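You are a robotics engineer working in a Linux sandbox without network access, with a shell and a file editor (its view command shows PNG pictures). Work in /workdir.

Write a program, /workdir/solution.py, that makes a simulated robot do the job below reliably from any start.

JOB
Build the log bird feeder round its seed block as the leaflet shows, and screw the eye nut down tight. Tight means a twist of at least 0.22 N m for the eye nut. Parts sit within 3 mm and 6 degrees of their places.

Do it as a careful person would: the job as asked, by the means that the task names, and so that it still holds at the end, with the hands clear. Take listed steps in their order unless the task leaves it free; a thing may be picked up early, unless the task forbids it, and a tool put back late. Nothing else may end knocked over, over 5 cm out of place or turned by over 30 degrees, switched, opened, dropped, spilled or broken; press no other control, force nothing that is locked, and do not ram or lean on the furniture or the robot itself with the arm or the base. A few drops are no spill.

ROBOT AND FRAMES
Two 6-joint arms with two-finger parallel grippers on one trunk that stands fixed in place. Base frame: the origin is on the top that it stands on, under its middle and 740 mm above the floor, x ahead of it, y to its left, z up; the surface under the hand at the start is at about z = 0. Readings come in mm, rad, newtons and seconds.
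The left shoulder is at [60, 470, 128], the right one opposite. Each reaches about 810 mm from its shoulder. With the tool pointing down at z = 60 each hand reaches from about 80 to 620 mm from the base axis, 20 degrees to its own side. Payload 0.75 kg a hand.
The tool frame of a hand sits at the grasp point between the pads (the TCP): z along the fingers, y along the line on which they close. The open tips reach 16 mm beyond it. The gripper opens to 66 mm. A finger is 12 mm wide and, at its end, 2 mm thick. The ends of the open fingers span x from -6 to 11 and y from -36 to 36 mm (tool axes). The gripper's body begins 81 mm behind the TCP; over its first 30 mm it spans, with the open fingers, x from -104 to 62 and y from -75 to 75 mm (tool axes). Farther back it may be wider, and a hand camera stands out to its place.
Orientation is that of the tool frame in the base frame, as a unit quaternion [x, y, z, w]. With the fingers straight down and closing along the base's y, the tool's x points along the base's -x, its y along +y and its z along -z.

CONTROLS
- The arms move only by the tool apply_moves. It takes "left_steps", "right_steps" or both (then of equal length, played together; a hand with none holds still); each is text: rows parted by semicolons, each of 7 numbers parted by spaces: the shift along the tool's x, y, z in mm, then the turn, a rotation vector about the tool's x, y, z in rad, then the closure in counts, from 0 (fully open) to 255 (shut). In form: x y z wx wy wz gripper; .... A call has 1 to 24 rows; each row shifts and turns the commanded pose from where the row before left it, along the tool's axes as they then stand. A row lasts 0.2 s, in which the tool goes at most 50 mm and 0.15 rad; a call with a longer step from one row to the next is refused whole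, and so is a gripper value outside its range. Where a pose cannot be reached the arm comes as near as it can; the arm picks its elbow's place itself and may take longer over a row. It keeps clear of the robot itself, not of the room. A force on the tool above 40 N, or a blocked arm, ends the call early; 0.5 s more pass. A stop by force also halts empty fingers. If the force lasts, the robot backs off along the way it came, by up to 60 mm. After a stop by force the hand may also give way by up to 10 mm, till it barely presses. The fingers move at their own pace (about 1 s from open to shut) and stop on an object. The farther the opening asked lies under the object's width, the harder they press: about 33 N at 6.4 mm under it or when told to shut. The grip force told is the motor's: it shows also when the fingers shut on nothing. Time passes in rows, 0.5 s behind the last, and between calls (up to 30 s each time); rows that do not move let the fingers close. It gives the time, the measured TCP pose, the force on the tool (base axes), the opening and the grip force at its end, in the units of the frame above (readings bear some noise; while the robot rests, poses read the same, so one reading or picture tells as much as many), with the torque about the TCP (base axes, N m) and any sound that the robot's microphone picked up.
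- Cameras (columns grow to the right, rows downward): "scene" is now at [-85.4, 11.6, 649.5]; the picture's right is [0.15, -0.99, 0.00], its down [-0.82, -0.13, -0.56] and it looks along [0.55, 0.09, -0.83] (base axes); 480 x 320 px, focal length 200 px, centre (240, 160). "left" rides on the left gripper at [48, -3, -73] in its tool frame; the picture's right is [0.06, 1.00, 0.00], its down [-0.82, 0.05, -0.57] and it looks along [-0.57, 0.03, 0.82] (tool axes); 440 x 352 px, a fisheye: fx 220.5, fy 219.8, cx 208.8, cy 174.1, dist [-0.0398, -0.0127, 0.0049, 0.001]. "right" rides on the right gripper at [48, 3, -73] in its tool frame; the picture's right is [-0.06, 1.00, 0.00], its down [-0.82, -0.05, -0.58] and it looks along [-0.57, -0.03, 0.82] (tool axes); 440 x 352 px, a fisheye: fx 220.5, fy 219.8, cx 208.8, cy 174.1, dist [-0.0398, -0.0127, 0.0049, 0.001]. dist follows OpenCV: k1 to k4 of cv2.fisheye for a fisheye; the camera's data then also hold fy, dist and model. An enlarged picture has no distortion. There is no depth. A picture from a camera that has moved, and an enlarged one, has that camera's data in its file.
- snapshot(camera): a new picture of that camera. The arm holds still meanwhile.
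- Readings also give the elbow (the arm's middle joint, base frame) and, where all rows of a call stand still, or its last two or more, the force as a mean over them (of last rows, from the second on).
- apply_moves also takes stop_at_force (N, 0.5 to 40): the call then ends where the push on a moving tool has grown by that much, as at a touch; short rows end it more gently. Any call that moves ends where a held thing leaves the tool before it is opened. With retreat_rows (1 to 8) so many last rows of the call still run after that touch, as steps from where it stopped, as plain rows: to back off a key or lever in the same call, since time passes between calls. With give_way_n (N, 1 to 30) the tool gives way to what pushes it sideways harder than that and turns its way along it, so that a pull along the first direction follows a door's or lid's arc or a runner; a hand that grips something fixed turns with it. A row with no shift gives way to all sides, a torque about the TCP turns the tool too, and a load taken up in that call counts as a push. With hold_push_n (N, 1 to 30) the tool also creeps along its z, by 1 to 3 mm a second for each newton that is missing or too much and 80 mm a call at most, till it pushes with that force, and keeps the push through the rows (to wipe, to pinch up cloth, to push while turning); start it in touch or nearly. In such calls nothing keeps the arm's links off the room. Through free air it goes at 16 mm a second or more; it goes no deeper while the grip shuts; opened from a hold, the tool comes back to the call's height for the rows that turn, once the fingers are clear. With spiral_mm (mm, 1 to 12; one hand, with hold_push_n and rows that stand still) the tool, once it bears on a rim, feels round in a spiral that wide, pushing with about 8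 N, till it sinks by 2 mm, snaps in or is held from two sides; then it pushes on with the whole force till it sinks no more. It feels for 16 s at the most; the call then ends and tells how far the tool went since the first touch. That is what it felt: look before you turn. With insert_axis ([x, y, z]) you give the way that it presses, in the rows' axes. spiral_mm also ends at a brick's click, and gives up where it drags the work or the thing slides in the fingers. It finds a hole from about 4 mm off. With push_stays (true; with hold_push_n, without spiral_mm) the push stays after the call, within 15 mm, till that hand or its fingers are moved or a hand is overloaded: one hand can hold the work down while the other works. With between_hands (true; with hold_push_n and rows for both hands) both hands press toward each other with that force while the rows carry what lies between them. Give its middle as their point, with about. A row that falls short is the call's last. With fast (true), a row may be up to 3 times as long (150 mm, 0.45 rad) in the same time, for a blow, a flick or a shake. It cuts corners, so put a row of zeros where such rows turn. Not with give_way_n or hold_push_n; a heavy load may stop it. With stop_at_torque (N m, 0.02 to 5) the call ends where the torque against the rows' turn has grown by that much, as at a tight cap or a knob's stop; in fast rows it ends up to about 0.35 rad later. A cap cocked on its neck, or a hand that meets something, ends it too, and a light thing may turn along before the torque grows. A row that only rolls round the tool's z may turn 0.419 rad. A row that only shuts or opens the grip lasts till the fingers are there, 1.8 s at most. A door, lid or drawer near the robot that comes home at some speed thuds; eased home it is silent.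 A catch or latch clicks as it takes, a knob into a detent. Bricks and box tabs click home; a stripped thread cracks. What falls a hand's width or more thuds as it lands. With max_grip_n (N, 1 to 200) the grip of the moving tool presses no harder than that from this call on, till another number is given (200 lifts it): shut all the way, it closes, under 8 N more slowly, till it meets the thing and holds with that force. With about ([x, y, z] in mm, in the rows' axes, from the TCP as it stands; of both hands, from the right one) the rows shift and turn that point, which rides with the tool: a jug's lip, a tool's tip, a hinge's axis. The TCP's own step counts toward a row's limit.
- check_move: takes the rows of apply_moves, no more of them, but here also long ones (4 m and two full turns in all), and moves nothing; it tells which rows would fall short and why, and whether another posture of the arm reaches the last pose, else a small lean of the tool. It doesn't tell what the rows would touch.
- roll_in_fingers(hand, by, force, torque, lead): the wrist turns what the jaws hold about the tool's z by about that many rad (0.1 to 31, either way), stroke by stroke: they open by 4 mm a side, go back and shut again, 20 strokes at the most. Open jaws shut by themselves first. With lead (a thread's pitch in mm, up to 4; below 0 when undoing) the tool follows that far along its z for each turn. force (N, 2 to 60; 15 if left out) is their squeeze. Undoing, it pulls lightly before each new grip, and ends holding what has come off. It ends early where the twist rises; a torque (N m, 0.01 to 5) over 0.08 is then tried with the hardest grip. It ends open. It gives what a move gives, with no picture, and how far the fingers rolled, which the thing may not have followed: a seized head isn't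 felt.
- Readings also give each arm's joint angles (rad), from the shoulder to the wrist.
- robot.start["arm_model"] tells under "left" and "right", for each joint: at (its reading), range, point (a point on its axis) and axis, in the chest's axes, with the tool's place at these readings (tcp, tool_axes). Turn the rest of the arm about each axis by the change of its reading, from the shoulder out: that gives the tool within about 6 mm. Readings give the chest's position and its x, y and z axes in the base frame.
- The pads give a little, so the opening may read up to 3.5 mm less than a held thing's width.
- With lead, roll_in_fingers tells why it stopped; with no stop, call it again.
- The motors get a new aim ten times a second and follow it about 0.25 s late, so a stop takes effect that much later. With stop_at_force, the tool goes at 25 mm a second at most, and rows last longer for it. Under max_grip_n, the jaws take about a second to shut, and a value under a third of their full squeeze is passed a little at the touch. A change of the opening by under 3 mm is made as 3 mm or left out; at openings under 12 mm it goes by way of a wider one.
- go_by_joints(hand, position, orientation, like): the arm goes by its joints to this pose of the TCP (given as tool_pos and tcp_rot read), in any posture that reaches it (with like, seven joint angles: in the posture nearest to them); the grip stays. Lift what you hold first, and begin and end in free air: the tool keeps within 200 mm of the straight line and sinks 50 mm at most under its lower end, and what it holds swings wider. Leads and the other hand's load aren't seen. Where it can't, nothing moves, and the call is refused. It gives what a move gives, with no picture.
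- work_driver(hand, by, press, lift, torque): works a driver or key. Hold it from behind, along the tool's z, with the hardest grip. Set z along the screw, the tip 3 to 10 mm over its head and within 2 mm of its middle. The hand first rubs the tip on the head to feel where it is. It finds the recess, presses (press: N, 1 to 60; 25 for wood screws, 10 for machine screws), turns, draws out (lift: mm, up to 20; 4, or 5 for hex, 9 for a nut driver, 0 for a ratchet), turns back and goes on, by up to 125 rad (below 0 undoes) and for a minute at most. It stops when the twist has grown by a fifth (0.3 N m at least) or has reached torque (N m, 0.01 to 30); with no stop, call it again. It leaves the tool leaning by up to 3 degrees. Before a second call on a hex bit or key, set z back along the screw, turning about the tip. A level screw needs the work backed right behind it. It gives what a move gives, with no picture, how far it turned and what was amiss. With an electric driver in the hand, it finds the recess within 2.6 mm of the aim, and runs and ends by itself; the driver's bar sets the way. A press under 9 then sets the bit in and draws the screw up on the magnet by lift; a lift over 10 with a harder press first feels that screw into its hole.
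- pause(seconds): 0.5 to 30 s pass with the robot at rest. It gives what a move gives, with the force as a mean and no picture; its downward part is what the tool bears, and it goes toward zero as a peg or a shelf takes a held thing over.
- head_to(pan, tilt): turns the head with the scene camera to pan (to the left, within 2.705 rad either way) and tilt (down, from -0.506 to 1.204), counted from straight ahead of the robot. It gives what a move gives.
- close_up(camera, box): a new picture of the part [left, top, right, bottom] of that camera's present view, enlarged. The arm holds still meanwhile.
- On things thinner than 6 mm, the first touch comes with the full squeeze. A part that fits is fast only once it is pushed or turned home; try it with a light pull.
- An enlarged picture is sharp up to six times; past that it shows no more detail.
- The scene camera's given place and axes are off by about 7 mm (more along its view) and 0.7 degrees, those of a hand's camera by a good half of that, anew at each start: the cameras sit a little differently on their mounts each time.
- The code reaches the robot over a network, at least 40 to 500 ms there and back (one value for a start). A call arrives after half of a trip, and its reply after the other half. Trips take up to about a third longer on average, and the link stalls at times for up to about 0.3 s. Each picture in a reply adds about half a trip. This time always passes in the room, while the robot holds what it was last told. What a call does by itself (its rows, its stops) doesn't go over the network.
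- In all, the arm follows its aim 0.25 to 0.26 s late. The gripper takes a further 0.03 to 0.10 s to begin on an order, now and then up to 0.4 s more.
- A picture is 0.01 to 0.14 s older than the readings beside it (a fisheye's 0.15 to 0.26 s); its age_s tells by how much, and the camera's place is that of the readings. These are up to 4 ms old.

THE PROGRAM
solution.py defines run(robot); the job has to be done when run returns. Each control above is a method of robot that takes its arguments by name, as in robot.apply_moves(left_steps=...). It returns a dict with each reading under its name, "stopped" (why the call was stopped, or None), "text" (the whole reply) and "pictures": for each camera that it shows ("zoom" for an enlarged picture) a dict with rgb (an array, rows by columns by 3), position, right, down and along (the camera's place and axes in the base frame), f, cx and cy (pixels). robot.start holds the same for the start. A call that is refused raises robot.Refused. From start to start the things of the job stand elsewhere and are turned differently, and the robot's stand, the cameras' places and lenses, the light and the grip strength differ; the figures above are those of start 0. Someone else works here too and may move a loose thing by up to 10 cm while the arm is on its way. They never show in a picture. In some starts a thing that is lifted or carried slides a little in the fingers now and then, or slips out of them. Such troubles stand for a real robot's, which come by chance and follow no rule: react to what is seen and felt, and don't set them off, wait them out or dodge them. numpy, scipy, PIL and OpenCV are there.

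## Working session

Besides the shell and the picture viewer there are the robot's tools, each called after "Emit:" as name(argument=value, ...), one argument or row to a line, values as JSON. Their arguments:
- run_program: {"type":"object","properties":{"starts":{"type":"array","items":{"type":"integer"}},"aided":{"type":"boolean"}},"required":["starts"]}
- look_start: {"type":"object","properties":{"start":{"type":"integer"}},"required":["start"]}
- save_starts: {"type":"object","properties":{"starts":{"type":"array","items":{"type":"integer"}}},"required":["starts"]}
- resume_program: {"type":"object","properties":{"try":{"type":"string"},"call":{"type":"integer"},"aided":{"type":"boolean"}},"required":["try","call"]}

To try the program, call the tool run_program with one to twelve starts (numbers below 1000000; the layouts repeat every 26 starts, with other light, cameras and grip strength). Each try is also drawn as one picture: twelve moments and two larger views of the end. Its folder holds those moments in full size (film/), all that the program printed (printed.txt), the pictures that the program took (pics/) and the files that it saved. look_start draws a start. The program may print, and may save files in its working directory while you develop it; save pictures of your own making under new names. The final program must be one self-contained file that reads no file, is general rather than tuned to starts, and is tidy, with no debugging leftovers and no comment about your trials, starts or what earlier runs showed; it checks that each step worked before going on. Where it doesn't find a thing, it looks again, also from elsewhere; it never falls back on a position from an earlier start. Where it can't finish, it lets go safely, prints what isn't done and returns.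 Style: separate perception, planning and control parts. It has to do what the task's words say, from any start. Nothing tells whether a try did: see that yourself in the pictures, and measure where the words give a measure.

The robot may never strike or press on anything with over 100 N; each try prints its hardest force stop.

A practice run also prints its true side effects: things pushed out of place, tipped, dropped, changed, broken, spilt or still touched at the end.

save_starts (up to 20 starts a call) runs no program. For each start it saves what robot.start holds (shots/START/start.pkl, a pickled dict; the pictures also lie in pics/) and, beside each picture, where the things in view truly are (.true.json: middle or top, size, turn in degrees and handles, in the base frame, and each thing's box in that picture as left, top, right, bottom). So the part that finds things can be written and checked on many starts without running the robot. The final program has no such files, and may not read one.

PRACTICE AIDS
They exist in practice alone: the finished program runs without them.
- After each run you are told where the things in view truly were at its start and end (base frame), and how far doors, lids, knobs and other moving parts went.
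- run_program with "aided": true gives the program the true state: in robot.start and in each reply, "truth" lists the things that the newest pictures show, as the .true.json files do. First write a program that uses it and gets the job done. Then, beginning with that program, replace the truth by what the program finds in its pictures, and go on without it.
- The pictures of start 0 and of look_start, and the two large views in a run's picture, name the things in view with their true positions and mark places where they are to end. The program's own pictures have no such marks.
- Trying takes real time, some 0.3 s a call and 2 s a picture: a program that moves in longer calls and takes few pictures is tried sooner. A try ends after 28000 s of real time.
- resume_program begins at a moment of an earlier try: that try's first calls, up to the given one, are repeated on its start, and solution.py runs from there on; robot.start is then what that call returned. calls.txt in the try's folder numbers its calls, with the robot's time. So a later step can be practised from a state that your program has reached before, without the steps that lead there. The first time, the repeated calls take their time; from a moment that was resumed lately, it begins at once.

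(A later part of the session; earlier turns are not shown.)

```bash
cd /workdir && cat src/a_geometry.py src/b_shapes.py src/b_tkinds.py
```

```text
"""Build the log bird feeder round its seed block and screw the eye nut tight.

The file has five parts: geometry and part shapes, perception (fitting the shapes to
pictures), planning (grasps, reach, free paths), control (moving the arms) and the job.
Lengths are in mm; a pose is a 4 x 4 matrix.
"""
import copy
import itertools

import cv2
import numpy as np
from scipy.ndimage import map_coordinates
from scipy.spatial import ConvexHull, cKDTree
from scipy.spatial.transform import Rotation

# ======================================================================================
# Geometry
# ======================================================================================

X, Y, Z = np.eye(3)
DEG = np.pi / 180


def unit(v):
    v = np.asarray(v, float)
    return v / np.maximum(np.linalg.norm(v, axis=-1, keepdims=True), 1e-12)


def rotation(vector):
    return cv2.Rodrigues(np.asarray(vector, float))[0]


def rotvec(matrix):
    return Rotation.from_matrix(matrix[:3, :3]).as_rotvec()


def pose(position=(0, 0, 0), axes=None):
    out = np.eye(4)
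    out[:3, 3] = position
    if axes is not None:
        out[:3, :3] = axes
    return out


def shift(x=0.0, y=0.0, z=0.0):
    return pose((x, y, z))


def turn(axis, degrees):
    return pose(axes=rotation(np.asarray(axis, float) * degrees * DEG))


def inverse(p):
    return np.linalg.inv(p)


def carry(p, points):
    """The points, given in the frame of pose p (or of each of several), in the parent frame."""
    origin = p[:3, 3] if p.ndim == 2 else p[..., None, :3, 3]
    return np.asarray(points, float) @ np.swapaxes(p[..., :3, :3], -1, -2) + origin


def nudge(p, twist):
    """Pose p shifted by twist[:3] and turned by twist[3:] about its own origin."""
    return pose(p[:3, 3] + twist[:3], rotation(twist[3:]) @ p[:3, :3])


def offset(p, origin):
    """The twist that nudges pose origin onto pose p."""
    return np.concatenate([p[:3, 3] - origin[:3, 3], rotvec(p[:3, :3] @ origin[:3, :3].T)])


def apart(p, q):
    """Distance in mm and angle in degrees between two poses."""
    twist = offset(p, q)
    return np.linalg.norm(twist[:3]), np.linalg.norm(twist[3:]) / DEG


def line(start, end, step=5.0):
    """Poses evenly spread from start to end, about so many mm (or half as many degrees) apart."""
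    distance, angle = apart(end, start)
    count = int(max(distance, 2 * angle) / step) + 2
    return np.array([nudge(start, share * offset(end, start)) for share in np.linspace(0, 1, count)])


def axes_from(z, x):
    """Right-handed axes with the given z, and their x as near as can be to the given one."""
    z = unit(z)
    x = unit(np.asarray(x, float) - z * np.dot(x, z))
    return np.column_stack([x, np.cross(z, x), z])


def tilt_of(direction):
    """The angle in degrees between a direction and straight up."""
    return np.arccos(np.clip(unit(direction)[2], -1, 1)) / DEG


def heading(direction):
    return np.arctan2(direction[1], direction[0]) / DEG


def wrapped(degrees, period=360.0):
    return (degrees + period / 2) % period - period / 2


class Solid:
    """A convex piece of one material: the hull of some corner points."""

    def __init__(self, corners, material):
        hull = ConvexHull(corners)
        self.material = material
        self.corners = hull.points[hull.vertices]
        self.triangles = hull.points[hull.simplices]
        self.triangle_normals = hull.equations[:, :3]
        _, first = np.unique(np.round(hull.equations, 4) + 0.0, axis=0, return_index=True)
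        self.planes = hull.equations[first]
        self.low, self.high = hull.min_bound, hull.max_bound
        self.edges = []
        for a, others in enumerate(hull.neighbors):
            for k, b in enumerate(others):
                normals = hull.equations[[a, b], :3]
                if a < b and normals[0] @ normals[1] < 0.9999:
                    self.edges.append((*hull.points[np.delete(hull.simplices[a], k)], *normals))

    def depth(self, points):
        """How far the points lie inside (negative outside)."""
        return -(points @ self.planes[:, :3].T + self.planes[:, 3]).max(axis=1)

    def entry(self, eye, rays):
        """For each ray from the eye, the multiple of it at which it enters (inf: it misses)."""
        gap = -(self.planes[:, :3] @ eye + self.planes[:, 3])
        rate = rays @ self.planes[:, :3].T
        rate[np.abs(rate) < 1e-9] = 1e-9
        reach = gap / rate
        enter = np.where(rate < 0, reach, 0).max(axis=1)
        leave = np.where(rate > 0, reach, np.inf).min(axis=1)
        return np.where(enter < leave, enter, np.inf)


class Shape:
    """A union of solids, sampled for its visible edges and for its skin."""

    def __init__(self, solids, marks=(), step=3.0, creases=True):
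        self.solids = solids
        self.corners = np.vstack([s.corners for s in solids])
        self.low, self.high = self.corners.min(axis=0), self.corners.max(axis=0)
        self._sample_edges(marks, step)
        self._sample_skin(step)
        self.sharp &= creases

    def _covered(self, points, own):
        inside = np.zeros(len(points), bool)
        for solid in self.solids:
            if solid is not own:
                inside |= solid.depth(points) > 0
        return inside

    def _sample_edges(self, marks, step):
        """Each sample: point, tangent, the two face normals, its length and its material."""
        blocks = []
        for solid in [*self.solids, None]:
            rows = []
            for a, b, n1, n2 in (solid.edges if solid else marks):
                length = np.linalg.norm(b - a)
                count = max(1, int(round(length / step)))
                for t in (np.arange(count) + 0.5) / count:
                    rows.append([*(a + t * (b - a)), *unit(b - a), *n1, *n2, length / count,
                                 solid.material if solid else ANY])
            if rows:
                rows = np.array(rows)
                point, n1, n2 = rows[:, 0:3], rows[:, 6:9], rows[:, 9:12]
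                if solid:
                    rows = rows[~self._covered(point + 0.3 * n1 - 0.1 * n2, solid)
                                & ~self._covered(point + 0.3 * n2 - 0.1 * n1, solid)]
                blocks.append(rows)
        rows = np.vstack(blocks)
        self.points, self.tangents = rows[:, 0:3], rows[:, 3:6]
        self.normals = rows[:, 6:9], rows[:, 9:12]
        self.lengths, self.materials = rows[:, 12], rows[:, 13].astype(int)
        self.sharp = (np.sum(rows[:, 6:9] * rows[:, 9:12], axis=1) < 0.8) | (self.materials == ANY)

    def _sample_skin(self, step):
        random = np.random.default_rng(0)
        blocks = []
        for solid in self.solids:
            a, b, c = solid.triangles.transpose(1, 0, 2)
            area = np.linalg.norm(np.cross(b - a, c - a), axis=1) / 2
            pick = random.choice(len(area), int(4 * area.sum() / step ** 2) + 8, p=area / area.sum())
            points = np.einsum('nk,nkj->nj', random.dirichlet([1, 1, 1], len(pick)), solid.triangles[pick])
            normals = solid.triangle_normals[pick]
            rows = np.column_stack([points, normals, np.full(len(pick), solid.material)])
            blocks.append(rows[~self._covered(points + 0.3 * normals, solid)])
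        rows = np.vstack(blocks)
        rows = rows[np.sort(np.unique(np.floor(rows[:, :3] / step), axis=0, return_index=True)[1])]
        rows = random.permutation(rows)
        self.skin, self.skin_normals, self.skin_materials = rows[:, :3], rows[:, 3:6], rows[:, 6].astype(int)

    def distance(self, points):
        """A lower bound of how far the points lie outside."""
        return np.min([-solid.depth(points) for solid in self.solids], axis=0)

    def dots(self, spacing):
        """Points about so far apart that cover the surface, its edges included."""
        points = np.vstack([self.corners, self.points[self.sharp], self.skin])
        tree, open_ = cKDTree(points), np.ones(len(points), bool)
        chosen = []
        for k in range(len(points)):
            if open_[k]:
                chosen.append(k)
                open_[tree.query_ball_point(points[k], 0.8 * spacing)] = False
        return points[chosen]

    def outline(self, eye):
        """Indices of the edge samples that face the eye, and which of them are silhouette."""
        toward = eye - self.points
        front = [np.sum(toward * n, axis=1) > 0 for n in self.normals]
        rim = front[0] != front[1]
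        index = np.flatnonzero(rim | (self.sharp & front[0]))
        return index, rim[index]

    def entry(self, eye, rays):
        """The multiple of each ray at which it first meets the shape, and the material there."""
        nearest = np.full(len(rays), np.inf)
        material = np.full(len(rays), ANY)
        safe = np.where(np.abs(rays) < 1e-9, 1e-9, rays)

        def through_box(box, among):
            a, b = (box.low - eye) / safe[among], (box.high - eye) / safe[among]
            leave = np.maximum(a, b).min(axis=1)
            return among[(np.minimum(a, b).max(axis=1) <= leave) & (leave > 0)]

        near = through_box(self, np.arange(len(rays)))
        for solid in self.solids if len(near) else ():
            index = through_box(solid, near)
            if len(index):
                reach = solid.entry(eye, rays[index])
                closer = reach < nearest[index]
                nearest[index[closer]], material[index[closer]] = reach[closer], solid.material
        return nearest, material


class Backdrop(Shape):
    """A shape that hides nothing: it counts as lying behind all else."""

    def entry(self, eye, rays):
        reach, material = super().entry(eye, rays)
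        return 2 * reach, material


def block(low, high):
    return np.array(list(itertools.product(*zip(low, high))), float)


def circle(radius, count=32):
    angle = (np.arange(count) + 0.5) * 2 * np.pi / count
    return radius * np.column_stack([np.cos(angle), np.sin(angle)])


def extrude(section, axis, start, end):
    """Corners of a prism: a 2-D section in the other two axes, drawn along one axis."""
    return np.vstack([np.insert(np.asarray(section, float), axis, at, axis=1) for at in (start, end)])


def rim_marks(radius, height, facing):
    """The rim of a round hole in a level face, as edges."""
    ring = np.insert(circle(radius, 20), 2, height, axis=1)
    return [(a, b, facing * Z, facing * Z) for a, b in zip(ring, np.roll(ring, 1, axis=0))]


# ======================================================================================
# The shapes of the parts
# ======================================================================================

WOOD, BOARD, RED, COPPER, SEED, ROOFING, STEEL, TRAY, MAT, PAPER, BLACK, ANY = range(12)

DIM = dict(log_r=11.0, log_half=67.4, notch_at=45.0, notch_half=10.5, flat=7.8,
           floor_half=85.0, floor_top=14.0, sill_z=19.0, rod_r=2.9, rod_top=205.7, thread_z=186.0,
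           seed_r=27.0, seed_half=37.5, seed_bore=4.4,
           gable_t=6.0, gable_half=67.4, gable_eave=11.2, gable_top=50.0,
           ridge_w=11.0, ridge_half=80.0, ridge_h=21.0, roof_half=78.2, roof_w=88.0, roof_drop=72.0, roof_t=6.2,
           roof_z=21.9, roof_hole=4.4,
           collar_r0=14.0, collar_r1=11.0, collar_h=9.0, collar_bore=3.75,
           boss_r=9.0, boss_h=11.0, ring_r=13.3, ring_t=3.5, ring_z=26.0,
           tray_foot=2.7, tray_top=10.7, rail_top=18.2, rack_x=115.0, rack_y=150.0, rack_rail_x=105.5, rail_half=9.5,
           tray_x=125.0, tray_y=150.0, tray_rail_x=-45.0, tray_rail_y=-110.0, tray_rail_half=38.0,
           leaf_half=210.0, leaf_back=137.0, leaf_top=263.0, leaf_t=4.0, leaf_base=193.0, leaf_rib=125.0, leaf_rib_top=0.85,
           peg_x=88.0, peg_y0=-111.0, peg_y1=-20.0, peg_y2=60.0, peg_r=2.3, peg_top=17.5,
           tip_z=16.0, tip_a=-1.7, tip_b=8.4, tip_t=1.55, fa=-17.4, fb=17.4, fi=4.35, fo=21.6)


def log_pieces(top_notches=True, lower=-np.inf):
    """Corner sets of a log along x, with a flat notch above and below near each end."""
    d = DIM
    whole = circle(d['log_r'])
    cut = []
    for a, b in zip(whole, np.roll(whole, -1, axis=0)):
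        top = d['flat'] if top_notches else np.inf
        if -d['flat'] <= a[1] <= top:
            cut.append(a)
        for level in (-d['flat'], top):
            if (a[1] - level) * (b[1] - level) < 0:
                cut.append(a + (b - a) * (level - a[1]) / (b[1] - a[1]))
    inner, outer = d['notch_at'] - d['notch_half'], d['notch_at'] + d['notch_half']
    stops = [-d['log_half'], -outer, -inner, inner, outer, d['log_half']]
    pieces = [extrude(cut if k % 2 else whole, 0, stops[k], stops[k + 1]) for k in range(5)]
    for piece in pieces:
        piece[:, 2] = np.maximum(piece[:, 2], lower)
    return pieces


def log_shape():
    return Shape([Solid(p, WOOD) for p in log_pieces()])


def gable_shape():
    d = DIM
    h = d['gable_half']
    board = extrude([(-h, 0), (h, 0), (h, d['gable_eave']), (0, d['gable_top']), (-h, d['gable_eave'])],
                    1, -d['gable_t'], d['gable_t'])
    return Shape([Solid(p, WOOD) for p in log_pieces(top_notches=False)] + [Solid(board, RED)])


def floor_shape():
    d = DIM
    h = d['floor_half']
    solids = [Solid(block((-h, -h, 0), (h, h, d['floor_top'])), BOARD),
              Solid(extrude(circle(d['rod_r'], 16), 2, d['floor_top'], d['rod_top']), STEEL)]
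    for side in (-1, 1):
        solids += [Solid(p + (0, side * d['notch_at'], d['sill_z']), WOOD)
                   for p in log_pieces(lower=d['floor_top'] - d['sill_z'] - 0.5)]
    return Shape(solids)


def seed_shape():
    d = DIM
    h = d['seed_half']
    return Shape([Solid(extrude(circle(d['seed_r'], 48), 2, -h, h), SEED)],
                 rim_marks(d['seed_bore'], h, 1) + rim_marks(d['seed_bore'], -h, -1))


def roof_shape():
    """The ridge runs along x; the origin is the middle of the hole in its top face."""
    d = DIM
    solids = [Solid(block((-d['ridge_half'], -d['ridge_w'], -d['ridge_h']), (d['ridge_half'], d['ridge_w'], 0)), WOOD)]
    inner = np.array([d['ridge_w'], -d['roof_z']])
    slope = unit(np.array([d['roof_w'], -d['roof_drop'] + 0.87 * d['roof_t']]) - inner)
    down = np.array([slope[1], -slope[0]]) * d['roof_t']
    outer = inner + slope * (d['roof_w'] - inner[0]) / slope[0]
    for side in (-1, 1):
        section = np.array([inner, outer, outer + down, inner + down]) * (side, 1)
        solids.append(Solid(extrude(section, 0, -d['roof_half'], d['roof_half']), ROOFING))
    return Shape(solids, rim_marks(d['roof_hole'], 0, 1))


def collar_shape():
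    """The origin is the middle of the wide face."""
    d = DIM
    cone = np.vstack([np.insert(circle(d['collar_r0']), 2, 0, axis=1),
                      np.insert(circle(d['collar_r1']), 2, d['collar_h'], axis=1)])
    return Shape([Solid(cone, COPPER)],
                 rim_marks(d['collar_bore'], d['collar_h'], 1) + rim_marks(d['collar_bore'], 0, -1), step=2.0)


def nut_shape():
    """The origin is the mouth of the thread; the ring stands in the x-z plane."""
    d = DIM
    solids = [Solid(extrude(circle(d['boss_r']), 2, 0, d['boss_h']), STEEL)]
    tube = np.insert(circle(d['ring_t'], 16), 2, 0, axis=1) + (d['ring_r'], 0, 0)
    cuts = [carry(shift(z=d['ring_z']) @ turn(Y, a), tube) for a in np.linspace(0, 360, 25)]
    solids += [Solid(np.vstack(pair), STEEL) for pair in zip(cuts, cuts[1:])]
    return Shape(solids, step=2.0)


def rack_shape(loaded=False):
    d = DIM
    solids = [Solid(block((-d['rack_x'], -d['rack_y'], d['tray_foot']), (d['rack_x'], d['rack_y'], d['tray_top'])), TRAY)]
    for y in (a + b * d['notch_at'] for a in (-76, 76) for b in (-1, 1)):
        solids.append(Solid(block((-d['rack_rail_x'], y - d['rail_half'], d['tray_top']),
                                  (d['rack_rail_x'], y + d['rail_half'], d['rail_top'])), TRAY))
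    for x, y in itertools.product(range(-88, 89, 44), (-76, 76)) if loaded else ():
        log = extrude(circle(d['log_r'], 16) + (x, d['rail_top'] + d['flat']), 1, y - d['log_half'], y + d['log_half'])
        solids.append(Solid(log, WOOD))
    return Shape(solids, step=4.0)


def tray_shape():
    d = DIM
    solids = [Solid(block((-d['tray_x'], -d['tray_y'], d['tray_foot']), (d['tray_x'], d['tray_y'], d['tray_top'])), TRAY)]
    y, h = d['tray_rail_y'], d['tray_rail_half']
    for x in (d['tray_rail_x'] + b * d['notch_at'] for b in (-1, 1)):
        solids.append(Solid(block((x - d['rail_half'], y - h, d['tray_top']), (x + d['rail_half'], y + h, d['rail_top'])), TRAY))
    for y in (d['peg_y0'], d['peg_y1'], d['peg_y2']):
        solids.append(Solid(extrude(circle(d['peg_r'], 12) + (d['peg_x'], y), 2, d['tray_top'], d['peg_top']), TRAY))
    return Shape(solids, step=4.0)


def leaflet_shape():
    """The sheet leans back from its foot line, which runs along y through the origin."""
    d = DIM
    section = [(0, 0), (-d['leaf_t'], 0), (-d['leaf_back'], d['leaf_top']), (-d['leaf_back'] - d['leaf_t'], d['leaf_top'] - 1)]
    rib = [(-d['leaf_t'], 0), (10 - d['leaf_base'], 0), np.multiply(section[-1], d['leaf_rib_top'])]
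    pieces = [extrude(section, 1, -d['leaf_half'], d['leaf_half']),
              block((-d['leaf_base'], -d['leaf_half'], 0), (-d['leaf_t'], d['leaf_half'], 2))]
    pieces += [extrude(rib, 1, side * d['leaf_rib'] - 2, side * d['leaf_rib'] + 2) for side in (-1, 1)]
    return Shape([Solid(piece, PAPER) for piece in pieces], step=6.0)


def finger_sections(side):
    d = DIM
    rows = [(d['tip_z'], d['tip_a'], d['tip_b'], 0.0, d['tip_t']), (-29.0, d['fa'], d['fb'], d['fi'], d['fo']),
            (-41.0, -22.0, 29.0, 5.3, 26.0), (-56.0, -25.0, 30.0, 6.5, 28.0), (-77.0, -17.0, 22.0, 6.5, 28.0)]
    return [block((a, inner, z), (b, outer, z)) * (1, side, 1) for z, a, b, inner, outer in rows]


def fingertip_shape(side):
    return Shape([Solid(np.vstack(finger_sections(side)[:2]), BLACK)], step=2.0, creases=False)


def finger_root_shape(side):
    sections = finger_sections(side)
    return Shape([Solid(np.vstack(pair), BLACK) for pair in zip(sections[1:], sections[2:])], step=6.0)


def palm_shape():
    boxes = [((-17, -76, -102), (23, 76, -77)), ((-35, -30, -142), (20, 30, -98)),
             ((-108, -24, -142), (-34, 24, -95)), ((-35, -35, -215), (35, 35, -140)),
             ((20, -9, -97), (62, 9, -74))]
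    return Shape([Solid(block(*b), BLACK) for b in boxes], step=8.0)


def limb_shape():
    """The upper arm or the forearm, along z from the joint that carries it."""
    return Shape([Solid(extrude(circle(42, 8), 2, -20, 320), BLACK)], step=12.0)


# ======================================================================================
# The kinds of parts: where they belong, how they can lie, and how they can be held
# ======================================================================================

TIPS = {side: fingertip_shape(side) for side in (-1, 1)}
ROOTS = {side: finger_root_shape(side) for side in (-1, 1)}
PALM, LIMB = palm_shape(), limb_shape()
PAD_X = 3.3
FULL_OPENING = 66.0


def grasp(point, pitch, flip, depth, yaw=0.0, roll=0.0):
    """A tool pose that closes along y on a point, leaning toward +x by pitch.

    The fingertips reach depth beyond the point. With flip 0 the camera is on the upper side.
    """
    return (shift(*point) @ turn(Z, yaw) @ turn(X, roll) @ turn(Y, 180 + pitch) @ turn(Z, flip)
            @ shift(x=-PAD_X, z=depth - DIM['tip_z']))


class Kind:
    """What all parts of one kind share.

    count: how many there are; rests: the ways it can lie, and wobble: by how many degrees they
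    may be off; alike: the turns that leave it looking the same; seated: those that its seat
    allows; grasps: rows of tool pose, width between the fingers and cost; squeeze: the grip force.
    """

    def __init__(self, name, shape, count=1, rests=(), wobble=0.05, alike=(np.eye(4),), seated=None,
                 grasps=(), squeeze=20.0, looks=None):
        self.name, self.shape, self.count, self.wobble, self.squeeze = name, shape, count, wobble, squeeze
        self.looks = looks or shape
        self.rests = np.array([shift(z=-carry(rest, shape.corners)[:, 2].min()) @ rest for rest in rests] or [np.eye(4)])
        self.alike = np.array(alike)
        self.seated = self.alike if seated is None else np.array(seated)
        self.tools, self.widths, self.costs = (np.array([row[k] for row in grasps]) for k in range(3))
        self.dots = shape.dots(np.clip(np.ptp(shape.corners, axis=0).max() / 14, 4, 10))


def spins(count):
    return [turn(Z, 360 * k / count) for k in range(count)]


def either_way_up(turns):
    return turns + [t @ turn(X, 180) for t in turns]


def log_grasps():
    return [(grasp((along, 0, 0), pitch, flip, depth, roll=roll), 22.0,
             (along / 32) ** 2 + (roll / 25) ** 2 + (pitch / 50) ** 2 + (9 - depth) / 4)
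            for along in (0, 12, 22, 30, 60) for pitch in (-30, -15, 0, 15, 25, 32, 39, 46, 54)
            for roll in (-50, -40, -30, -20, -10, 0, 10, 20, 30, 40, 50) for flip in (0, 180) for depth in (5, 8)]


def gable_grasps():
    return [(grasp((along, 0, 25 - 0.2 * along), pitch, flip, 7), 12.0, (along / 20) ** 2 + (pitch / 50) ** 2)
            for along in (0, 12, 24) for pitch in range(-60, 61, 6) for flip in (0, 180)]


def seed_grasps():
    return [(grasp((0, 0, height), pitch, flip, depth), 54.0, ((pitch - 60) / 30) ** 2 + (9 - depth) / 4 + height / 40)
            for height in (0, 12, 24) for pitch in range(42, 91, 6) for flip in (0, 180) for depth in (5, 9)]


def roof_grasps():
    return [(grasp((along, 0, -10), pitch, flip, 6), 22.0, (along / 25) ** 2 + (pitch / 60) ** 2)
            for along in (0, 12, 24, 40) for pitch in range(24, 85, 6) for flip in (0, 180)]


def collar_grasps():
    return [(grasp((0, 0, 7), pitch, flip, 3), 27.0, ((pitch - 30) / 20) ** 2)
            for pitch in range(20, 56, 5) for flip in (0, 180)]


def nut_grasps():
    by_boss = [(grasp((0, 0, 6.5), pitch, flip, 3, yaw=yaw), 18.0, ((pitch - 55) / 30) ** 2)
               for yaw in (-90, 90) for pitch in range(42, 91, 6) for flip in (0, 180)]
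    by_ring = [(grasp((0, 0, DIM['ring_z']), pitch, flip, 12), 7.0, ((pitch - 30) / 30) ** 2)
               for pitch in range(20, 56, 5) for flip in (0, 180)]
    return by_boss + by_ring


UPRIGHT = np.eye(4)
FLOOR = Kind('floor', floor_shape(), alike=spins(2))
RACK = Kind('log rack', rack_shape(), alike=spins(2), looks=rack_shape(loaded=True))
PARTS_TRAY = Kind('tray', tray_shape())
LEAFLET = Kind('leaflet', leaflet_shape())
SEED_BLOCK = Kind('seed block', seed_shape(), 1, [UPRIGHT, turn(X, 90)], 4.0, either_way_up(spins(36)),
                  grasps=seed_grasps(), squeeze=12.0)
LOG = Kind('log', log_shape(), 10, [UPRIGHT], 3.0, either_way_up(spins(2)), grasps=log_grasps())
GABLE = Kind('gable', gable_shape(), 2, [UPRIGHT, turn(X, 96)], 5.0, spins(2), grasps=gable_grasps())
ROOF = Kind('roof', roof_shape(), 1, [UPRIGHT], 5.0, spins(2), grasps=roof_grasps(), squeeze=30.0)
COLLAR = Kind('collar', collar_shape(), 1, [UPRIGHT, turn(X, 180)], 4.0, spins(36), grasps=collar_grasps(), squeeze=10.0)
NUT = Kind('eye nut', nut_shape(), 1, [UPRIGHT, turn(X, 100)], 10.0, spins(2), seated=spins(36), grasps=nut_grasps())
KINDS = (LEAFLET, RACK, FLOOR, GABLE, ROOF, PARTS_TRAY, SEED_BLOCK, LOG, COLLAR, NUT)
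FIXTURES = (LEAFLET, FLOOR, PARTS_TRAY, RACK)


def assembly():
    """The leaflet's steps: each a kind of part and its seats in the floor's frame."""
    d = DIM
    steps = [(SEED_BLOCK, [shift(z=d['floor_top'] + d['seed_half'])])]
    for layer in range(1, 7):
        height = d['sill_z'] + 2 * d['flat'] * layer
        seats = [turn(Z, 90 * (layer % 2)) @ shift(0, side * d['notch_at'], height) for side in (-1, 1)]
        steps.append((LOG if layer < 6 else GABLE, seats))
    ridge = height + d['gable_top'] + 22.7
    return steps + [(ROOF, [shift(z=ridge) @ turn(Z, 90)]), (COLLAR, [shift(z=ridge)]), (NUT, [shift(z=d['rod_top'])])]
```

```bash
cd /workdir && cat src/c_vision.py src/d_search.py
```

```text
# ======================================================================================
# Perception: pictures, and fitting shapes to them
# ======================================================================================

# Each material's colour as log(red / green), log(blue / green), log(green): mean and spread.
COLOURS = {
    WOOD: ((0.26, -0.42, 5.10), (0.10, 0.13, 0.35)), BOARD: ((0.30, -0.32, 4.75), (0.08, 0.08, 0.35)),
    RED: ((0.75, -0.17, 4.20), (0.16, 0.09, 0.50)), COPPER: ((0.54, -0.40, 4.35), (0.12, 0.12, 0.45)),
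    SEED: ((0.17, -0.45, 4.85), (0.08, 0.16, 0.45)), ROOFING: ((-0.32, -0.25, 4.70), (0.07, 0.06, 0.45)),
    STEEL: ((0.00, -0.03, 4.85), (0.08, 0.08, 0.50)), TRAY: ((-0.10, 0.04, 4.95), (0.06, 0.06, 0.50)),
    MAT: ((-0.19, -0.14, 4.85), (0.05, 0.05, 0.40)), PAPER: ((0.02, -0.03, 5.30), (0.06, 0.06, 0.25)),
    BLACK: ((0.05, -0.06, 3.80), (0.08, 0.08, 0.45))}
LOOK_ALIKES = {(WOOD, BOARD): 0.6, (WOOD, SEED): 0.7, (BOARD, COPPER): 0.3, (RED, COPPER): 0.3, (ROOFING, MAT): 0.3,
               (STEEL, PAPER): 0.8, (STEEL, TRAY): 0.3, (STEEL, BLACK): 0.5, (BOARD, SEED): 0.3}


def colour_tables():
    """For each of 64 ** 3 colours: the chance of each material, and how well each would explain it."""
    red, green, blue = np.log(np.mgrid[:64, :64, :64].reshape(3, -1) * 4 + 8.0).astype(np.float32)
    feature = np.column_stack([red - green, blue - green, green])
    chance = np.full((len(feature), ANY + 1), 0.3, np.float32)
    for material, (mean, spread) in COLOURS.items():
        chance[:, material] = (1 + np.sum(((feature - mean) / spread) ** 2, axis=1) / 6) ** -4.5 / np.prod(spread)
    chance /= chance.sum(axis=1, keepdims=True)
    alike = np.eye(ANY + 1, dtype=np.float32)
    for (a, b), value in LOOK_ALIKES.items():
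        alike[a, b] = alike[b, a] = value
    alike[MAT, ROOFING] = 0.85
    alike[ANY, :] = 0.3
    alike[:, ANY] = 0.7
    return chance, chance @ alike


CHANCE, LIKENESS = colour_tables()


def information(shift_sigma, turn_sigma, frame=np.eye(4)):
    """The weight of a belief about a pose that is good to so many mm and degrees along a frame's axes."""
    sigma = np.concatenate([np.broadcast_to(shift_sigma, 3), np.broadcast_to(turn_sigma, 3) * DEG])
    axes = np.kron(np.eye(2), frame[:3, :3])
    return axes / sigma ** 2 @ axes.T


class Body:
    """A rigid thing whose pose is kept relative to a parent body, or to the robot's base."""

    def __init__(self, local, shape=None, parent=None):
        self.local, self.shape, self.parent = local, shape, parent
        self.stamp = None

    @property
    def pose(self):
        return self.local if self.parent is None else self.parent.pose @ self.local

    @pose.setter
    def pose(self, value):
        self.local = value if self.parent is None else inverse(self.parent.pose) @ value

    @property
    def position(self):
        return self.pose[:3, 3]

    def attach(self, parent):
        where = self.pose
        self.parent = parent
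        self.pose = where

    def rides_on(self, other):
        return self is other or (self.parent is not None and self.parent.rides_on(other))


class Part(Body):
    def __init__(self, kind, where):
        super().__init__(where, kind.shape)
        self.kind = kind


def given_pose(picture):
    axes = axes_from(picture['along'], picture['right'])
    return pose(picture['position'], axes)


class Camera(Body):
    """A camera, with the gains that take out its colour cast."""

    def __init__(self, local, parent=None):
        super().__init__(local, parent=parent)
        self.gains = np.ones(3)

    def balance(self, picture):
        """Set the gains so that the green mat in this picture gets its usual colour."""
        view = View(picture, self)
        pixels = view.project(np.mgrid[250:700:15, -650:650:15, 0:1].reshape(3, -1).T)
        colours = view.sample(view.smooth, pixels[view.shows(pixels)][None])[0] + 6
        greenish = colours[colours[:, 1] > colours[:, ::2].max(axis=1)]
        if len(greenish) > 50:
            red, blue, green = COLOURS[MAT][0]
            self.gains = np.exp([red + green, green, blue + green]) / np.median(greenish, axis=0)


class View(Body):
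    """A picture with its lens. As a body it has x to the right, y down and z ahead."""

    def __init__(self, picture, camera):
        super().__init__(np.eye(4), parent=camera)
        self.rgb = picture['rgb'].astype(np.float32)
        self.size = np.array(self.rgb.shape[1::-1])
        self.focal = np.array([picture['f'], picture.get('fy', picture['f'])])
        self.centre = np.array([picture['cx'], picture['cy']]) - 0.5
        self.distortion = picture.get('dist')
        self.smooth = cv2.GaussianBlur(self.rgb, (0, 0), 0.7)
        self.colour = (np.clip((self.smooth + 6) * camera.gains - 6, 0, 255).astype(np.int32) // 4) @ (4096, 64, 1)

    def _radius(self, angle):
        return angle * np.polyval([*self.distortion[::-1], 1], angle ** 2)

    def project(self, points):
        """Pixels of points given in the base frame."""
        local = carry(inverse(self.pose), points)
        if self.distortion is None:
            return self.centre + self.focal * local[..., :2] / np.maximum(local[..., 2:], 1e-3)
        off = np.maximum(np.linalg.norm(local[..., :2], axis=-1, keepdims=True), 1e-9)
        angle = np.minimum(np.arctan2(off, local[..., 2:]), 1.5)
        return self.centre + self.focal * local[..., :2] / off * self._radius(angle)

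    def rays(self, pixels):
        """Unit directions, in the base frame, in which these pixels look."""
        flat = (np.asarray(pixels, float) - self.centre) / self.focal
        depth = np.ones_like(flat[..., :1])
        if self.distortion is not None:
            radius = np.maximum(np.linalg.norm(flat, axis=-1, keepdims=True), 1e-9)
            table = np.linspace(0, 1.5, 300)
            angle = np.interp(radius, self._radius(table), table)
            flat, depth = flat / radius * np.sin(angle), np.cos(angle)
        return unit(np.concatenate([flat, depth], axis=-1) @ self.pose[:3, :3].T)

    def on_level(self, pixels, height):
        """Where the rays of these pixels meet a level plane."""
        rays = self.rays(pixels)
        return self.position + rays * (height - self.position[2]) / np.minimum(rays[..., 2:], -1e-3)

    def shows(self, pixels, border=3):
        inside = np.all((pixels >= border) & (pixels <= self.size - 1 - border), axis=-1)
        if self.distortion is not None:
            inside &= np.linalg.norm((pixels - self.centre) / self.focal, axis=-1) < 0.97
        return inside

    def sample(self, image, pixels):
        """Values of an image of this view's size at a 2-D array of pixels."""
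        return cv2.remap(image, pixels.astype(np.float32), None, cv2.INTER_LINEAR, borderMode=cv2.BORDER_REPLICATE)

    def likeness(self, pixels, materials):
        """How much the pixels look like these materials, from 0 to 1."""
        at = np.clip(pixels + 0.5, 0, self.size - 1).astype(int)
        return LIKENESS[self.colour[at[..., 1], at[..., 0]], materials]


def first_hit(bodies, eye, rays):
    """The multiple of each ray at which it first meets one of the bodies, and the material."""
    nearest, material = np.full(len(rays), np.inf), np.full(len(rays), ANY)
    for body in bodies:
        into = inverse(body.pose)
        reach, stuff = body.shape.entry(carry(into, eye), rays @ into[:3, :3].T)
        closer = reach < nearest
        nearest[closer], material[closer] = reach[closer], stuff[closer]
    return nearest, material


class Trace:
    """The edges of some bodies that a view should show, and what it shows across them."""

    STEP = 0.5
    SIDE = 2.0

    def __init__(self, view, bodies, blockers, thin=1):
        self.view, self.bodies = view, bodies
        eye = view.position
        owner, local, points, tangents, lengths, rims, materials, outward = ([] for _ in range(8))
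        for k, body in enumerate(bodies):
            where, shape = body.pose, body.shape
            index, rim = shape.outline(carry(inverse(where), eye))
            owner.append(np.full(len(index), k))
            local.append(shape.points[index])
            points.append(carry(where, shape.points[index]))
            tangents.append(shape.tangents[index] @ where[:3, :3].T)
            outward.append((shape.normals[0][index] + shape.normals[1][index]) @ where[:3, :3].T)
            lengths.append(shape.lengths[index])
            materials.append(shape.materials[index])
            rims.append(rim)
        owner, local, points, tangents, lengths, rims, materials, outward = (
            np.concatenate(a) for a in (owner, local, points, tangents, lengths, rims, materials, outward))
        pixels = view.project(points)
        along = (view.project(points + 0.1 * tangents) - pixels) * 10
        across = unit(along[:, ::-1] * (1, -1))
        across *= np.where(np.sum(across * (view.project(points + 0.1 * outward) - pixels), axis=1) < 0, -1, 1)[:, None]
        span = np.linalg.norm(along, axis=1) * lengths
        keep = np.flatnonzero(view.shows(pixels) & (span > 0.2))[::thin]
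        rays = points[keep] + 0.15 * outward[keep] - eye
        keep = keep[first_hit(blockers, eye, rays)[0] > 1 - 0.8 / np.linalg.norm(rays, axis=1)]
        self.owner, self.local, self.rim, self.materials = owner[keep], local[keep], rims[keep], materials[keep]
        self.pixels, self.across, self.span = pixels[keep], across[keep], np.minimum(span[keep], 8.0) * thin
        sides = view.rays(self.pixels + self.SIDE * np.array([-1, 1])[:, None, None] * self.across).reshape(-1, 3)
        self.inside, self.outside = first_hit(blockers, eye, sides)[1].reshape(2, -1)
        self.inside = np.where(self.rim, self.materials, self.inside)

    def colour_fit(self, pixels, side):
        """How well the colours on both sides suit edges at these pixels (... x samples x 2)."""
        inner = self.view.likeness(pixels - side * self.across, self.inside)
        beyond = pixels + side * self.across
        outer = self.view.likeness(beyond, self.outside)
        other = 1 - self.view.likeness(beyond, self.inside)
        return inner * np.where(self.inside == self.outside, outer, np.maximum(outer, 0.8 * other) * (0.6 + 0.4 * other))

    def score(self, moves, side=2.0):
        """How well the colours suit the outline after each of these motions of the bodies."""
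        use = (self.inside != self.outside) * self.span
        moved = np.einsum('mij,nj->mni', moves[:, :3, :3], self.points()) + moves[:, None, :3, 3]
        pixels = self.view.project(moved)
        return np.where(self.view.shows(pixels), self.colour_fit(pixels, side), 0.3) @ use / max(use.sum(), 1)

    def scan(self, reach):
        """Read the picture across each sample, so many pixels to both sides."""
        self.offsets = np.arange(-reach - 1, reach + 1.01, self.STEP)
        line = self.pixels + self.offsets[:, None, None] * self.across
        self.suits = 0.1 + 0.9 * np.minimum(self.colour_fit(line, self.SIDE).T / 0.4, 1)
        self.strength = self._edge_strength(line.transpose(1, 0, 2))
        return self

    def _edge_strength(self, line):
        """How sharply the colour changes at each offset across each edge sample."""
        along = (self.across[:, ::-1] * (1, -1) * np.maximum(self.span, 2.5)[:, None])[:, None]
        colour = np.mean([self.view.sample(self.view.smooth, line + t * along) for t in (-0.4, -0.13, 0.13, 0.4)], axis=0)
        change = np.gradient(colour, self.STEP, axis=1)
        grey = change.mean(axis=2, keepdims=True)
        level = np.sqrt(colour.mean(axis=(1, 2)) + 10)[:, None]
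        return np.sqrt(grey[..., 0] ** 2 + 2 * np.sum((change - grey) ** 2, axis=2)) / level

    def points(self):
        points = np.empty_like(self.local)
        for k, body in enumerate(self.bodies):
            points[self.owner == k] = carry(body.pose, self.local[self.owner == k])
        return points

    def match(self, points, slack):
        """For each sample, how far off the best nearby edge of the picture is, and its weight."""
        now = np.sum((self.view.project(points) - self.pixels) * self.across, axis=1)
        left, mid, right = self.strength[:, :-2], self.strength[:, 1:-1], self.strength[:, 2:]
        peak = (mid > left) & (mid >= right)
        place = self.offsets[1:-1] + self.STEP * np.where(peak, (right - left) / (2 * (2 * mid - left - right) + 1e-9), 0)
        error = place - now[:, None]
        merit = (peak * self.suits[:, 1:-1] * mid ** 2 / (mid ** 2 + 0.3 ** 2) * np.minimum(mid, 3) ** 0.3
                 * np.exp(-0.5 * (error / slack) ** 2))
        best = np.arange(len(points)), merit.argmax(axis=1)
        return error[best], np.minimum(merit[best], 1)

    def gradients(self, points):
        """How far each sample moves across its edge, in pixels per mm along the base axes."""
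        pixels = self.view.project(points)
        return np.column_stack([np.sum((self.view.project(points + 0.01 * axis) - pixels) * self.across, axis=1)
                                for axis in np.eye(3)]) * 100


class Fit:
    """Moves the free bodies (things, hands, cameras) until the shapes lie on the pictures' edges.

    sights: rows of a view, the bodies to trace in it and those that may hide them;
    free maps each free body to the information of the belief that it is where it now is.
    """

    EDGE_NOISE = 2.0

    def __init__(self, sights, free):
        self.sights, self.free = sights, free
        self.belief = {body: body.local for body in free}
        self.traces, self.covariance = [], None

    def run(self, slacks):
        for slack in slacks:
            traces = [Trace(view, bodies, list(dict.fromkeys([*bodies, *blockers]))) for view, bodies, blockers in self.sights]
            self.traces = [trace.scan(2.5 * slack) for trace in traces if len(trace.local)]
            for tighter in (1.0, 1.0, 0.8, 0.6):
                self._step(slack * tighter)
        return self

    def _step(self, slack):
        size = 6 * len(self.free)
        normal, gradient = np.zeros((size, size)), np.zeros(size)
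        for k, (body, weight) in enumerate(self.free.items()):
            part = slice(6 * k, 6 * k + 6)
            believed = self.belief[body] if body.parent is None else body.parent.pose @ self.belief[body]
            normal[part, part] += weight
            gradient[part] += weight @ offset(believed, body.pose)
        for trace in self.traces:
            points = trace.points()
            error, merit = trace.match(points, slack)
            slope = trace.gradients(points)
            jacobian = np.zeros((len(points), size))
            for k, body in enumerate(self.free):
                sign = np.array([b.rides_on(body) for b in trace.bodies], float)[trace.owner] - trace.view.rides_on(body)
                jacobian[:, 6 * k:6 * k + 6] = sign[:, None] * np.hstack([slope, np.cross(points - body.position, slope)])
            weight = merit * trace.span / 4 / (self.EDGE_NOISE * max(1, slack / 2)) ** 2
            normal += jacobian.T @ (jacobian * weight[:, None])
            gradient += jacobian.T @ (weight * error)
        self.covariance = np.linalg.inv(normal)
        steps = (self.covariance @ gradient).reshape(-1, 6)
        for body, step in zip(self.free, steps):
            body.pose = nudge(body.pose, step)

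    def support(self, *bodies, creases=False):
        """The share of these bodies' outline that lies on edges, and its visible length in pixels."""
        good = total = 0.0
        for trace in self.traces:
            mine = np.array([body in bodies for body in trace.bodies])[trace.owner] & (trace.rim | creases)
            merit = trace.match(trace.points(), 1.2)[1]
            good += np.sum((merit * trace.span)[mine])
            total += np.sum(trace.span[mine])
        return good / max(total, 1), total

    def covariance_of(self, body):
        k = 6 * list(self.free).index(body)
        return self.covariance[k:k + 6, k:k + 6]

    def undo(self, bodies):
        for body in bodies:
            body.local = self.belief[body]


def swing_into_place(views, mover, pivot, bodies, blockers, degrees):
    """Turn the mover, which carries the cameras, about a pivot until the colours suit the bodies best."""
    look = views[0].pose[:3, :3]
    for step, side in ((degrees / 5, 3.0), (degrees / 15, 2.0)):
        turns = np.array(list(itertools.product(range(-5, 6), range(-5, 6), (-3, 0, 3)))) * step * DEG @ look.T
        moves = np.array([shift(*pivot) @ pose(axes=rotation(t)) @ shift(*-pivot) for t in turns])
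        traces = [Trace(view, bodies, blockers, thin=3) for view in views]
        score = sum(trace.score(moves, side) * trace.span.sum() for trace in traces)
        mover.pose = inverse(moves[np.argmax(score)]) @ mover.pose


# ======================================================================================
# Perception: finding the parts
# ======================================================================================

def find_table(view):
    """The table, as the outline of the patches of mat at its level."""
    points = np.moveaxis(np.mgrid[0:800:4, -800:800:4, 0:1][..., 0], 0, -1)
    pixels = view.project(points)
    mat = (view.shows(pixels) & (view.likeness(pixels, MAT) > 0.3)).astype(np.uint8)
    patch = points[cv2.morphologyEx(mat, cv2.MORPH_OPEN, np.ones((6, 6))) > 0][:, :2]
    corners = cv2.approxPolyDP(cv2.convexHull(patch.astype(np.float32)), 6, True)[:, 0]
    return Body(np.eye(4), Backdrop([Solid(extrude(corners, 2, -2, 0), MAT)], step=40.0))


def rest_belief(kind, height=None, slip=6.0, swing=8.0):
    """The information about a part that lies somewhere near here, on a level top."""
    wobble = kind.wobble
    return information((slip, slip, height or min(0.05 + wobble / 2, 2.0)), (wobble, wobble, swing))


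def lower(part, eye, grounds):
    """Slide a part along the line of sight till it rests on the grounds, or on the table."""
    for _ in range(2):
        dots = carry(part.pose, part.kind.dots)
        above = part.position + 1e5 * Z
        gaps = np.minimum((first_hit(grounds, above, dots - above)[0] - 1) * 1e5, dots[:, 2])
        gap = part.position[2] if part.kind in FIXTURES else np.percentile(gaps[gaps > gaps.mean() - 60], 3)
        ray = part.position - eye
        part.pose = shift(*(ray * -gap / ray[2])) @ part.pose


class Search:
    """Finds parts in a view, where they explain its colours better than the known bodies do."""

    PITCH = 2
    SAMPLES = 160

    def __init__(self, view, known, seed):
        self.view, self.known = view, []
        self.random = np.random.default_rng(seed)
        self.size = view.size // self.PITCH
        self.pixels = np.mgrid[:self.size[1], :self.size[0]][::-1].reshape(2, -1).T * self.PITCH
        self.rays = view.rays(self.pixels)
        self.likeness = LIKENESS[view.colour[self.pixels[:, 1], self.pixels[:, 0]]]
        self.reach, self.material = np.full(len(self.rays), np.inf), np.full(len(self.rays), ANY)
        self.glint, self.speckle = self._contrast(31, 3, 0.2), self._contrast(5, 11, 0.04)
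        for body in known:
            self.add(body)

    def _contrast(self, wide, blur, full):
        """How much each pixel's brightness stands out from that of a window so wide, from 0 to 1."""
        grey = self.view.rgb.mean(axis=2).astype(np.uint8)
        contrast = cv2.blur(np.abs(np.log((grey + 8.0) / (cv2.medianBlur(grey, wide) + 8.0))), (blur, blur))
        return np.minimum(contrast[self.pixels[:, 1], self.pixels[:, 0]] / full, 1)

    def add(self, body):
        self.known.append(body)
        reach, material = first_hit([body], self.view.position, self.rays)
        closer = reach < self.reach
        self.reach[closer], self.material[closer] = reach[closer], material[closer]
        self.gains = None

    def _gains(self):
        """For each pixel and material, how much better it would explain the pixel. Steel glints; seed is speckled."""
        expected = np.where(self.material == ANY, 0.6, self.likeness[np.arange(len(self.rays)), self.material])
        gains = self.likeness - expected[:, None]
        gains[:, SEED] = self.likeness[:, SEED] * self.speckle ** 2 - expected
        grey = self.likeness[:, [STEEL, TRAY, MAT, BLACK]].max(axis=1)
        bare = np.isin(self.material, (TRAY, MAT, BOARD, ANY)).astype(np.uint8).reshape(self.size[::-1])
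        glint = self.glint * cv2.erode(bare, np.ones((7, 7))).ravel()
        gains[:, STEEL] = grey * glint - expected * (1 - 0.7 * glint)
        return gains

    def gain(self, kind, poses):
        """For each pose, how much better such a part there would explain the colours (-1 to 1)."""
        shape, few = kind.looks, slice(self.SAMPLES)
        points = carry(poses, shape.skin[few])
        toward = self.view.position - points
        distance = np.linalg.norm(toward, axis=-1)
        weight = np.maximum(np.sum(toward * (shape.skin_normals[few] @ np.swapaxes(poses[:, :3, :3], 1, 2)), axis=-1), 0)
        pixels = self.view.project(points)
        cell = np.clip(pixels / self.PITCH + 0.5, 0, self.size - 1).astype(int) @ (1, self.size[0])
        seen = self.view.shows(pixels) & (distance < self.reach[cell] + (0 if kind in FIXTURES else 25))
        return np.sum(self.gains[cell, shape.skin_materials[few]] * weight * seen, axis=1) / weight.sum(axis=1)

    def guesses(self, kind, rest, tries=5000, keep=60):
        """The best few poses of a part that lies in this way: random guesses, bred toward more gain."""
        shape, random = kind.looks, self.random
        merit = np.maximum(self.gains[:, np.unique(shape.skin_materials)].max(axis=1) - 0.2, 0) ** 2
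        merit = merit * (self.material != ANY) + 1e-9
        pixels = self.pixels[random.choice(len(merit), tries, p=merit / merit.sum())]
        poses = np.tile(shift(z=0 if kind in FIXTURES else 10) @ rest, (tries, 1, 1))
        poses[:, :3] = about(2, random.uniform(0, 2 * np.pi, tries)) @ poses[:, :3]
        spots = np.einsum('nij,nj->ni', poses[:, :3, :3], random.choice(shape.skin, tries)) + poses[:, :3, 3]
        poses[:, :3, 3] += self.view.on_level(pixels, spots[:, 2:]) - spots
        size = np.max(shape.high - shape.low)
        for spread in (1.0, 0.6, 0.35, 0.2, 0.1):
            poses = self._best(kind, poses, keep, size * spread / 8)[0]
            young = np.repeat(poses, 16, axis=0)
            young[:, :3, :3] = about(2, random.normal(size=len(young)) * 25 * DEG * spread) @ young[:, :3, :3]
            young[:, :2, 3] += random.normal(size=(len(young), 2)) * size / 8 * spread
            poses = np.vstack([poses, young])
            keep = keep * 3 // 4
        return self._best(kind, poses, 6, size / 6)

    def _best(self, kind, poses, count, spacing):
        """The poses with the most gain, of which no two put the part in nearly the same place."""
        gain = self.gain(kind, poses)
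        marks = carry(poses[:, None] @ kind.alike, kind.shape.high[None])[:, :, 0]
        chosen, left = [], np.argsort(-gain)
        while len(left) and len(chosen) < count:
            chosen.append(left[0])
            left = left[np.maximum(np.linalg.norm(marks[left] - marks[left[0], 0], axis=2).min(axis=1),
                                   np.linalg.norm(poses[left, :3, 3] - poses[left[0], :3, 3], axis=1)) > spacing]
        return poses[chosen], gain[chosen]

    def find(self, kind):
        """The likeliest further part of this kind, and the share of its outline that the view bears out."""
        if self.gains is None:
            self.gains = self._gains()
        guesses = [guess for rest in kind.rests for guess in zip(*self.guesses(kind, rest))]
        guesses.sort(key=lambda guess: -guess[1])
        best, merit, support = None, 0.0, 0.0
        for where, gain in guesses:
            if gain < max(0.1, 0.6 * guesses[0][1]) or support > 0.85:
                break
            body = Body(where, kind.looks)
            fit = Fit([(self.view, [body], self.known)], {body: rest_belief(kind, 12.0, 10.0)})
            fit.run((12.0, 6.0, 3.0, 1.5)[kind not in FIXTURES:])
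            share, gain = fit.support(body)[0], self.gain(kind, body.pose[None])[0]
            if gain > 0.1 and share * gain ** 0.5 > merit:
                best, merit, support = Part(kind, body.pose), share * gain ** 0.5, share
        return best, support


class World:
    """What is known of the things on the table."""

    def __init__(self):
        self.table, self.parts = None, []
        self.searches = 0

    def of(self, *kinds):
        return [part for part in self.parts if part.kind in kinds]

    def loose(self, *kinds):
        """The parts that still lie about."""
        return [part for part in self.of(*kinds or KINDS) if part.parent is None and part.kind not in FIXTURES]

    def lacks(self, kind):
        return len(self.of(kind)) < kind.count

    @property
    def floor(self):
        return self.of(FLOOR)[0]

    def feeder(self):
        return [part for part in self.parts if part.rides_on(self.floor)]

    def discover(self, view, kinds, blockers, bar):
        """Add the lacking parts of these kinds that the view shows at least so clearly."""
        kinds = [kind for kind in kinds if self.lacks(kind)]
        if not kinds:
            return
        self.searches += 1
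        search = Search(view, [self.table, *self.parts, *blockers], self.searches)
        for kind in kinds:
            while self.lacks(kind):
                part, support = search.find(kind)
                if support < bar:
                    break
                search.add(part)
                self.parts.append(part)
```

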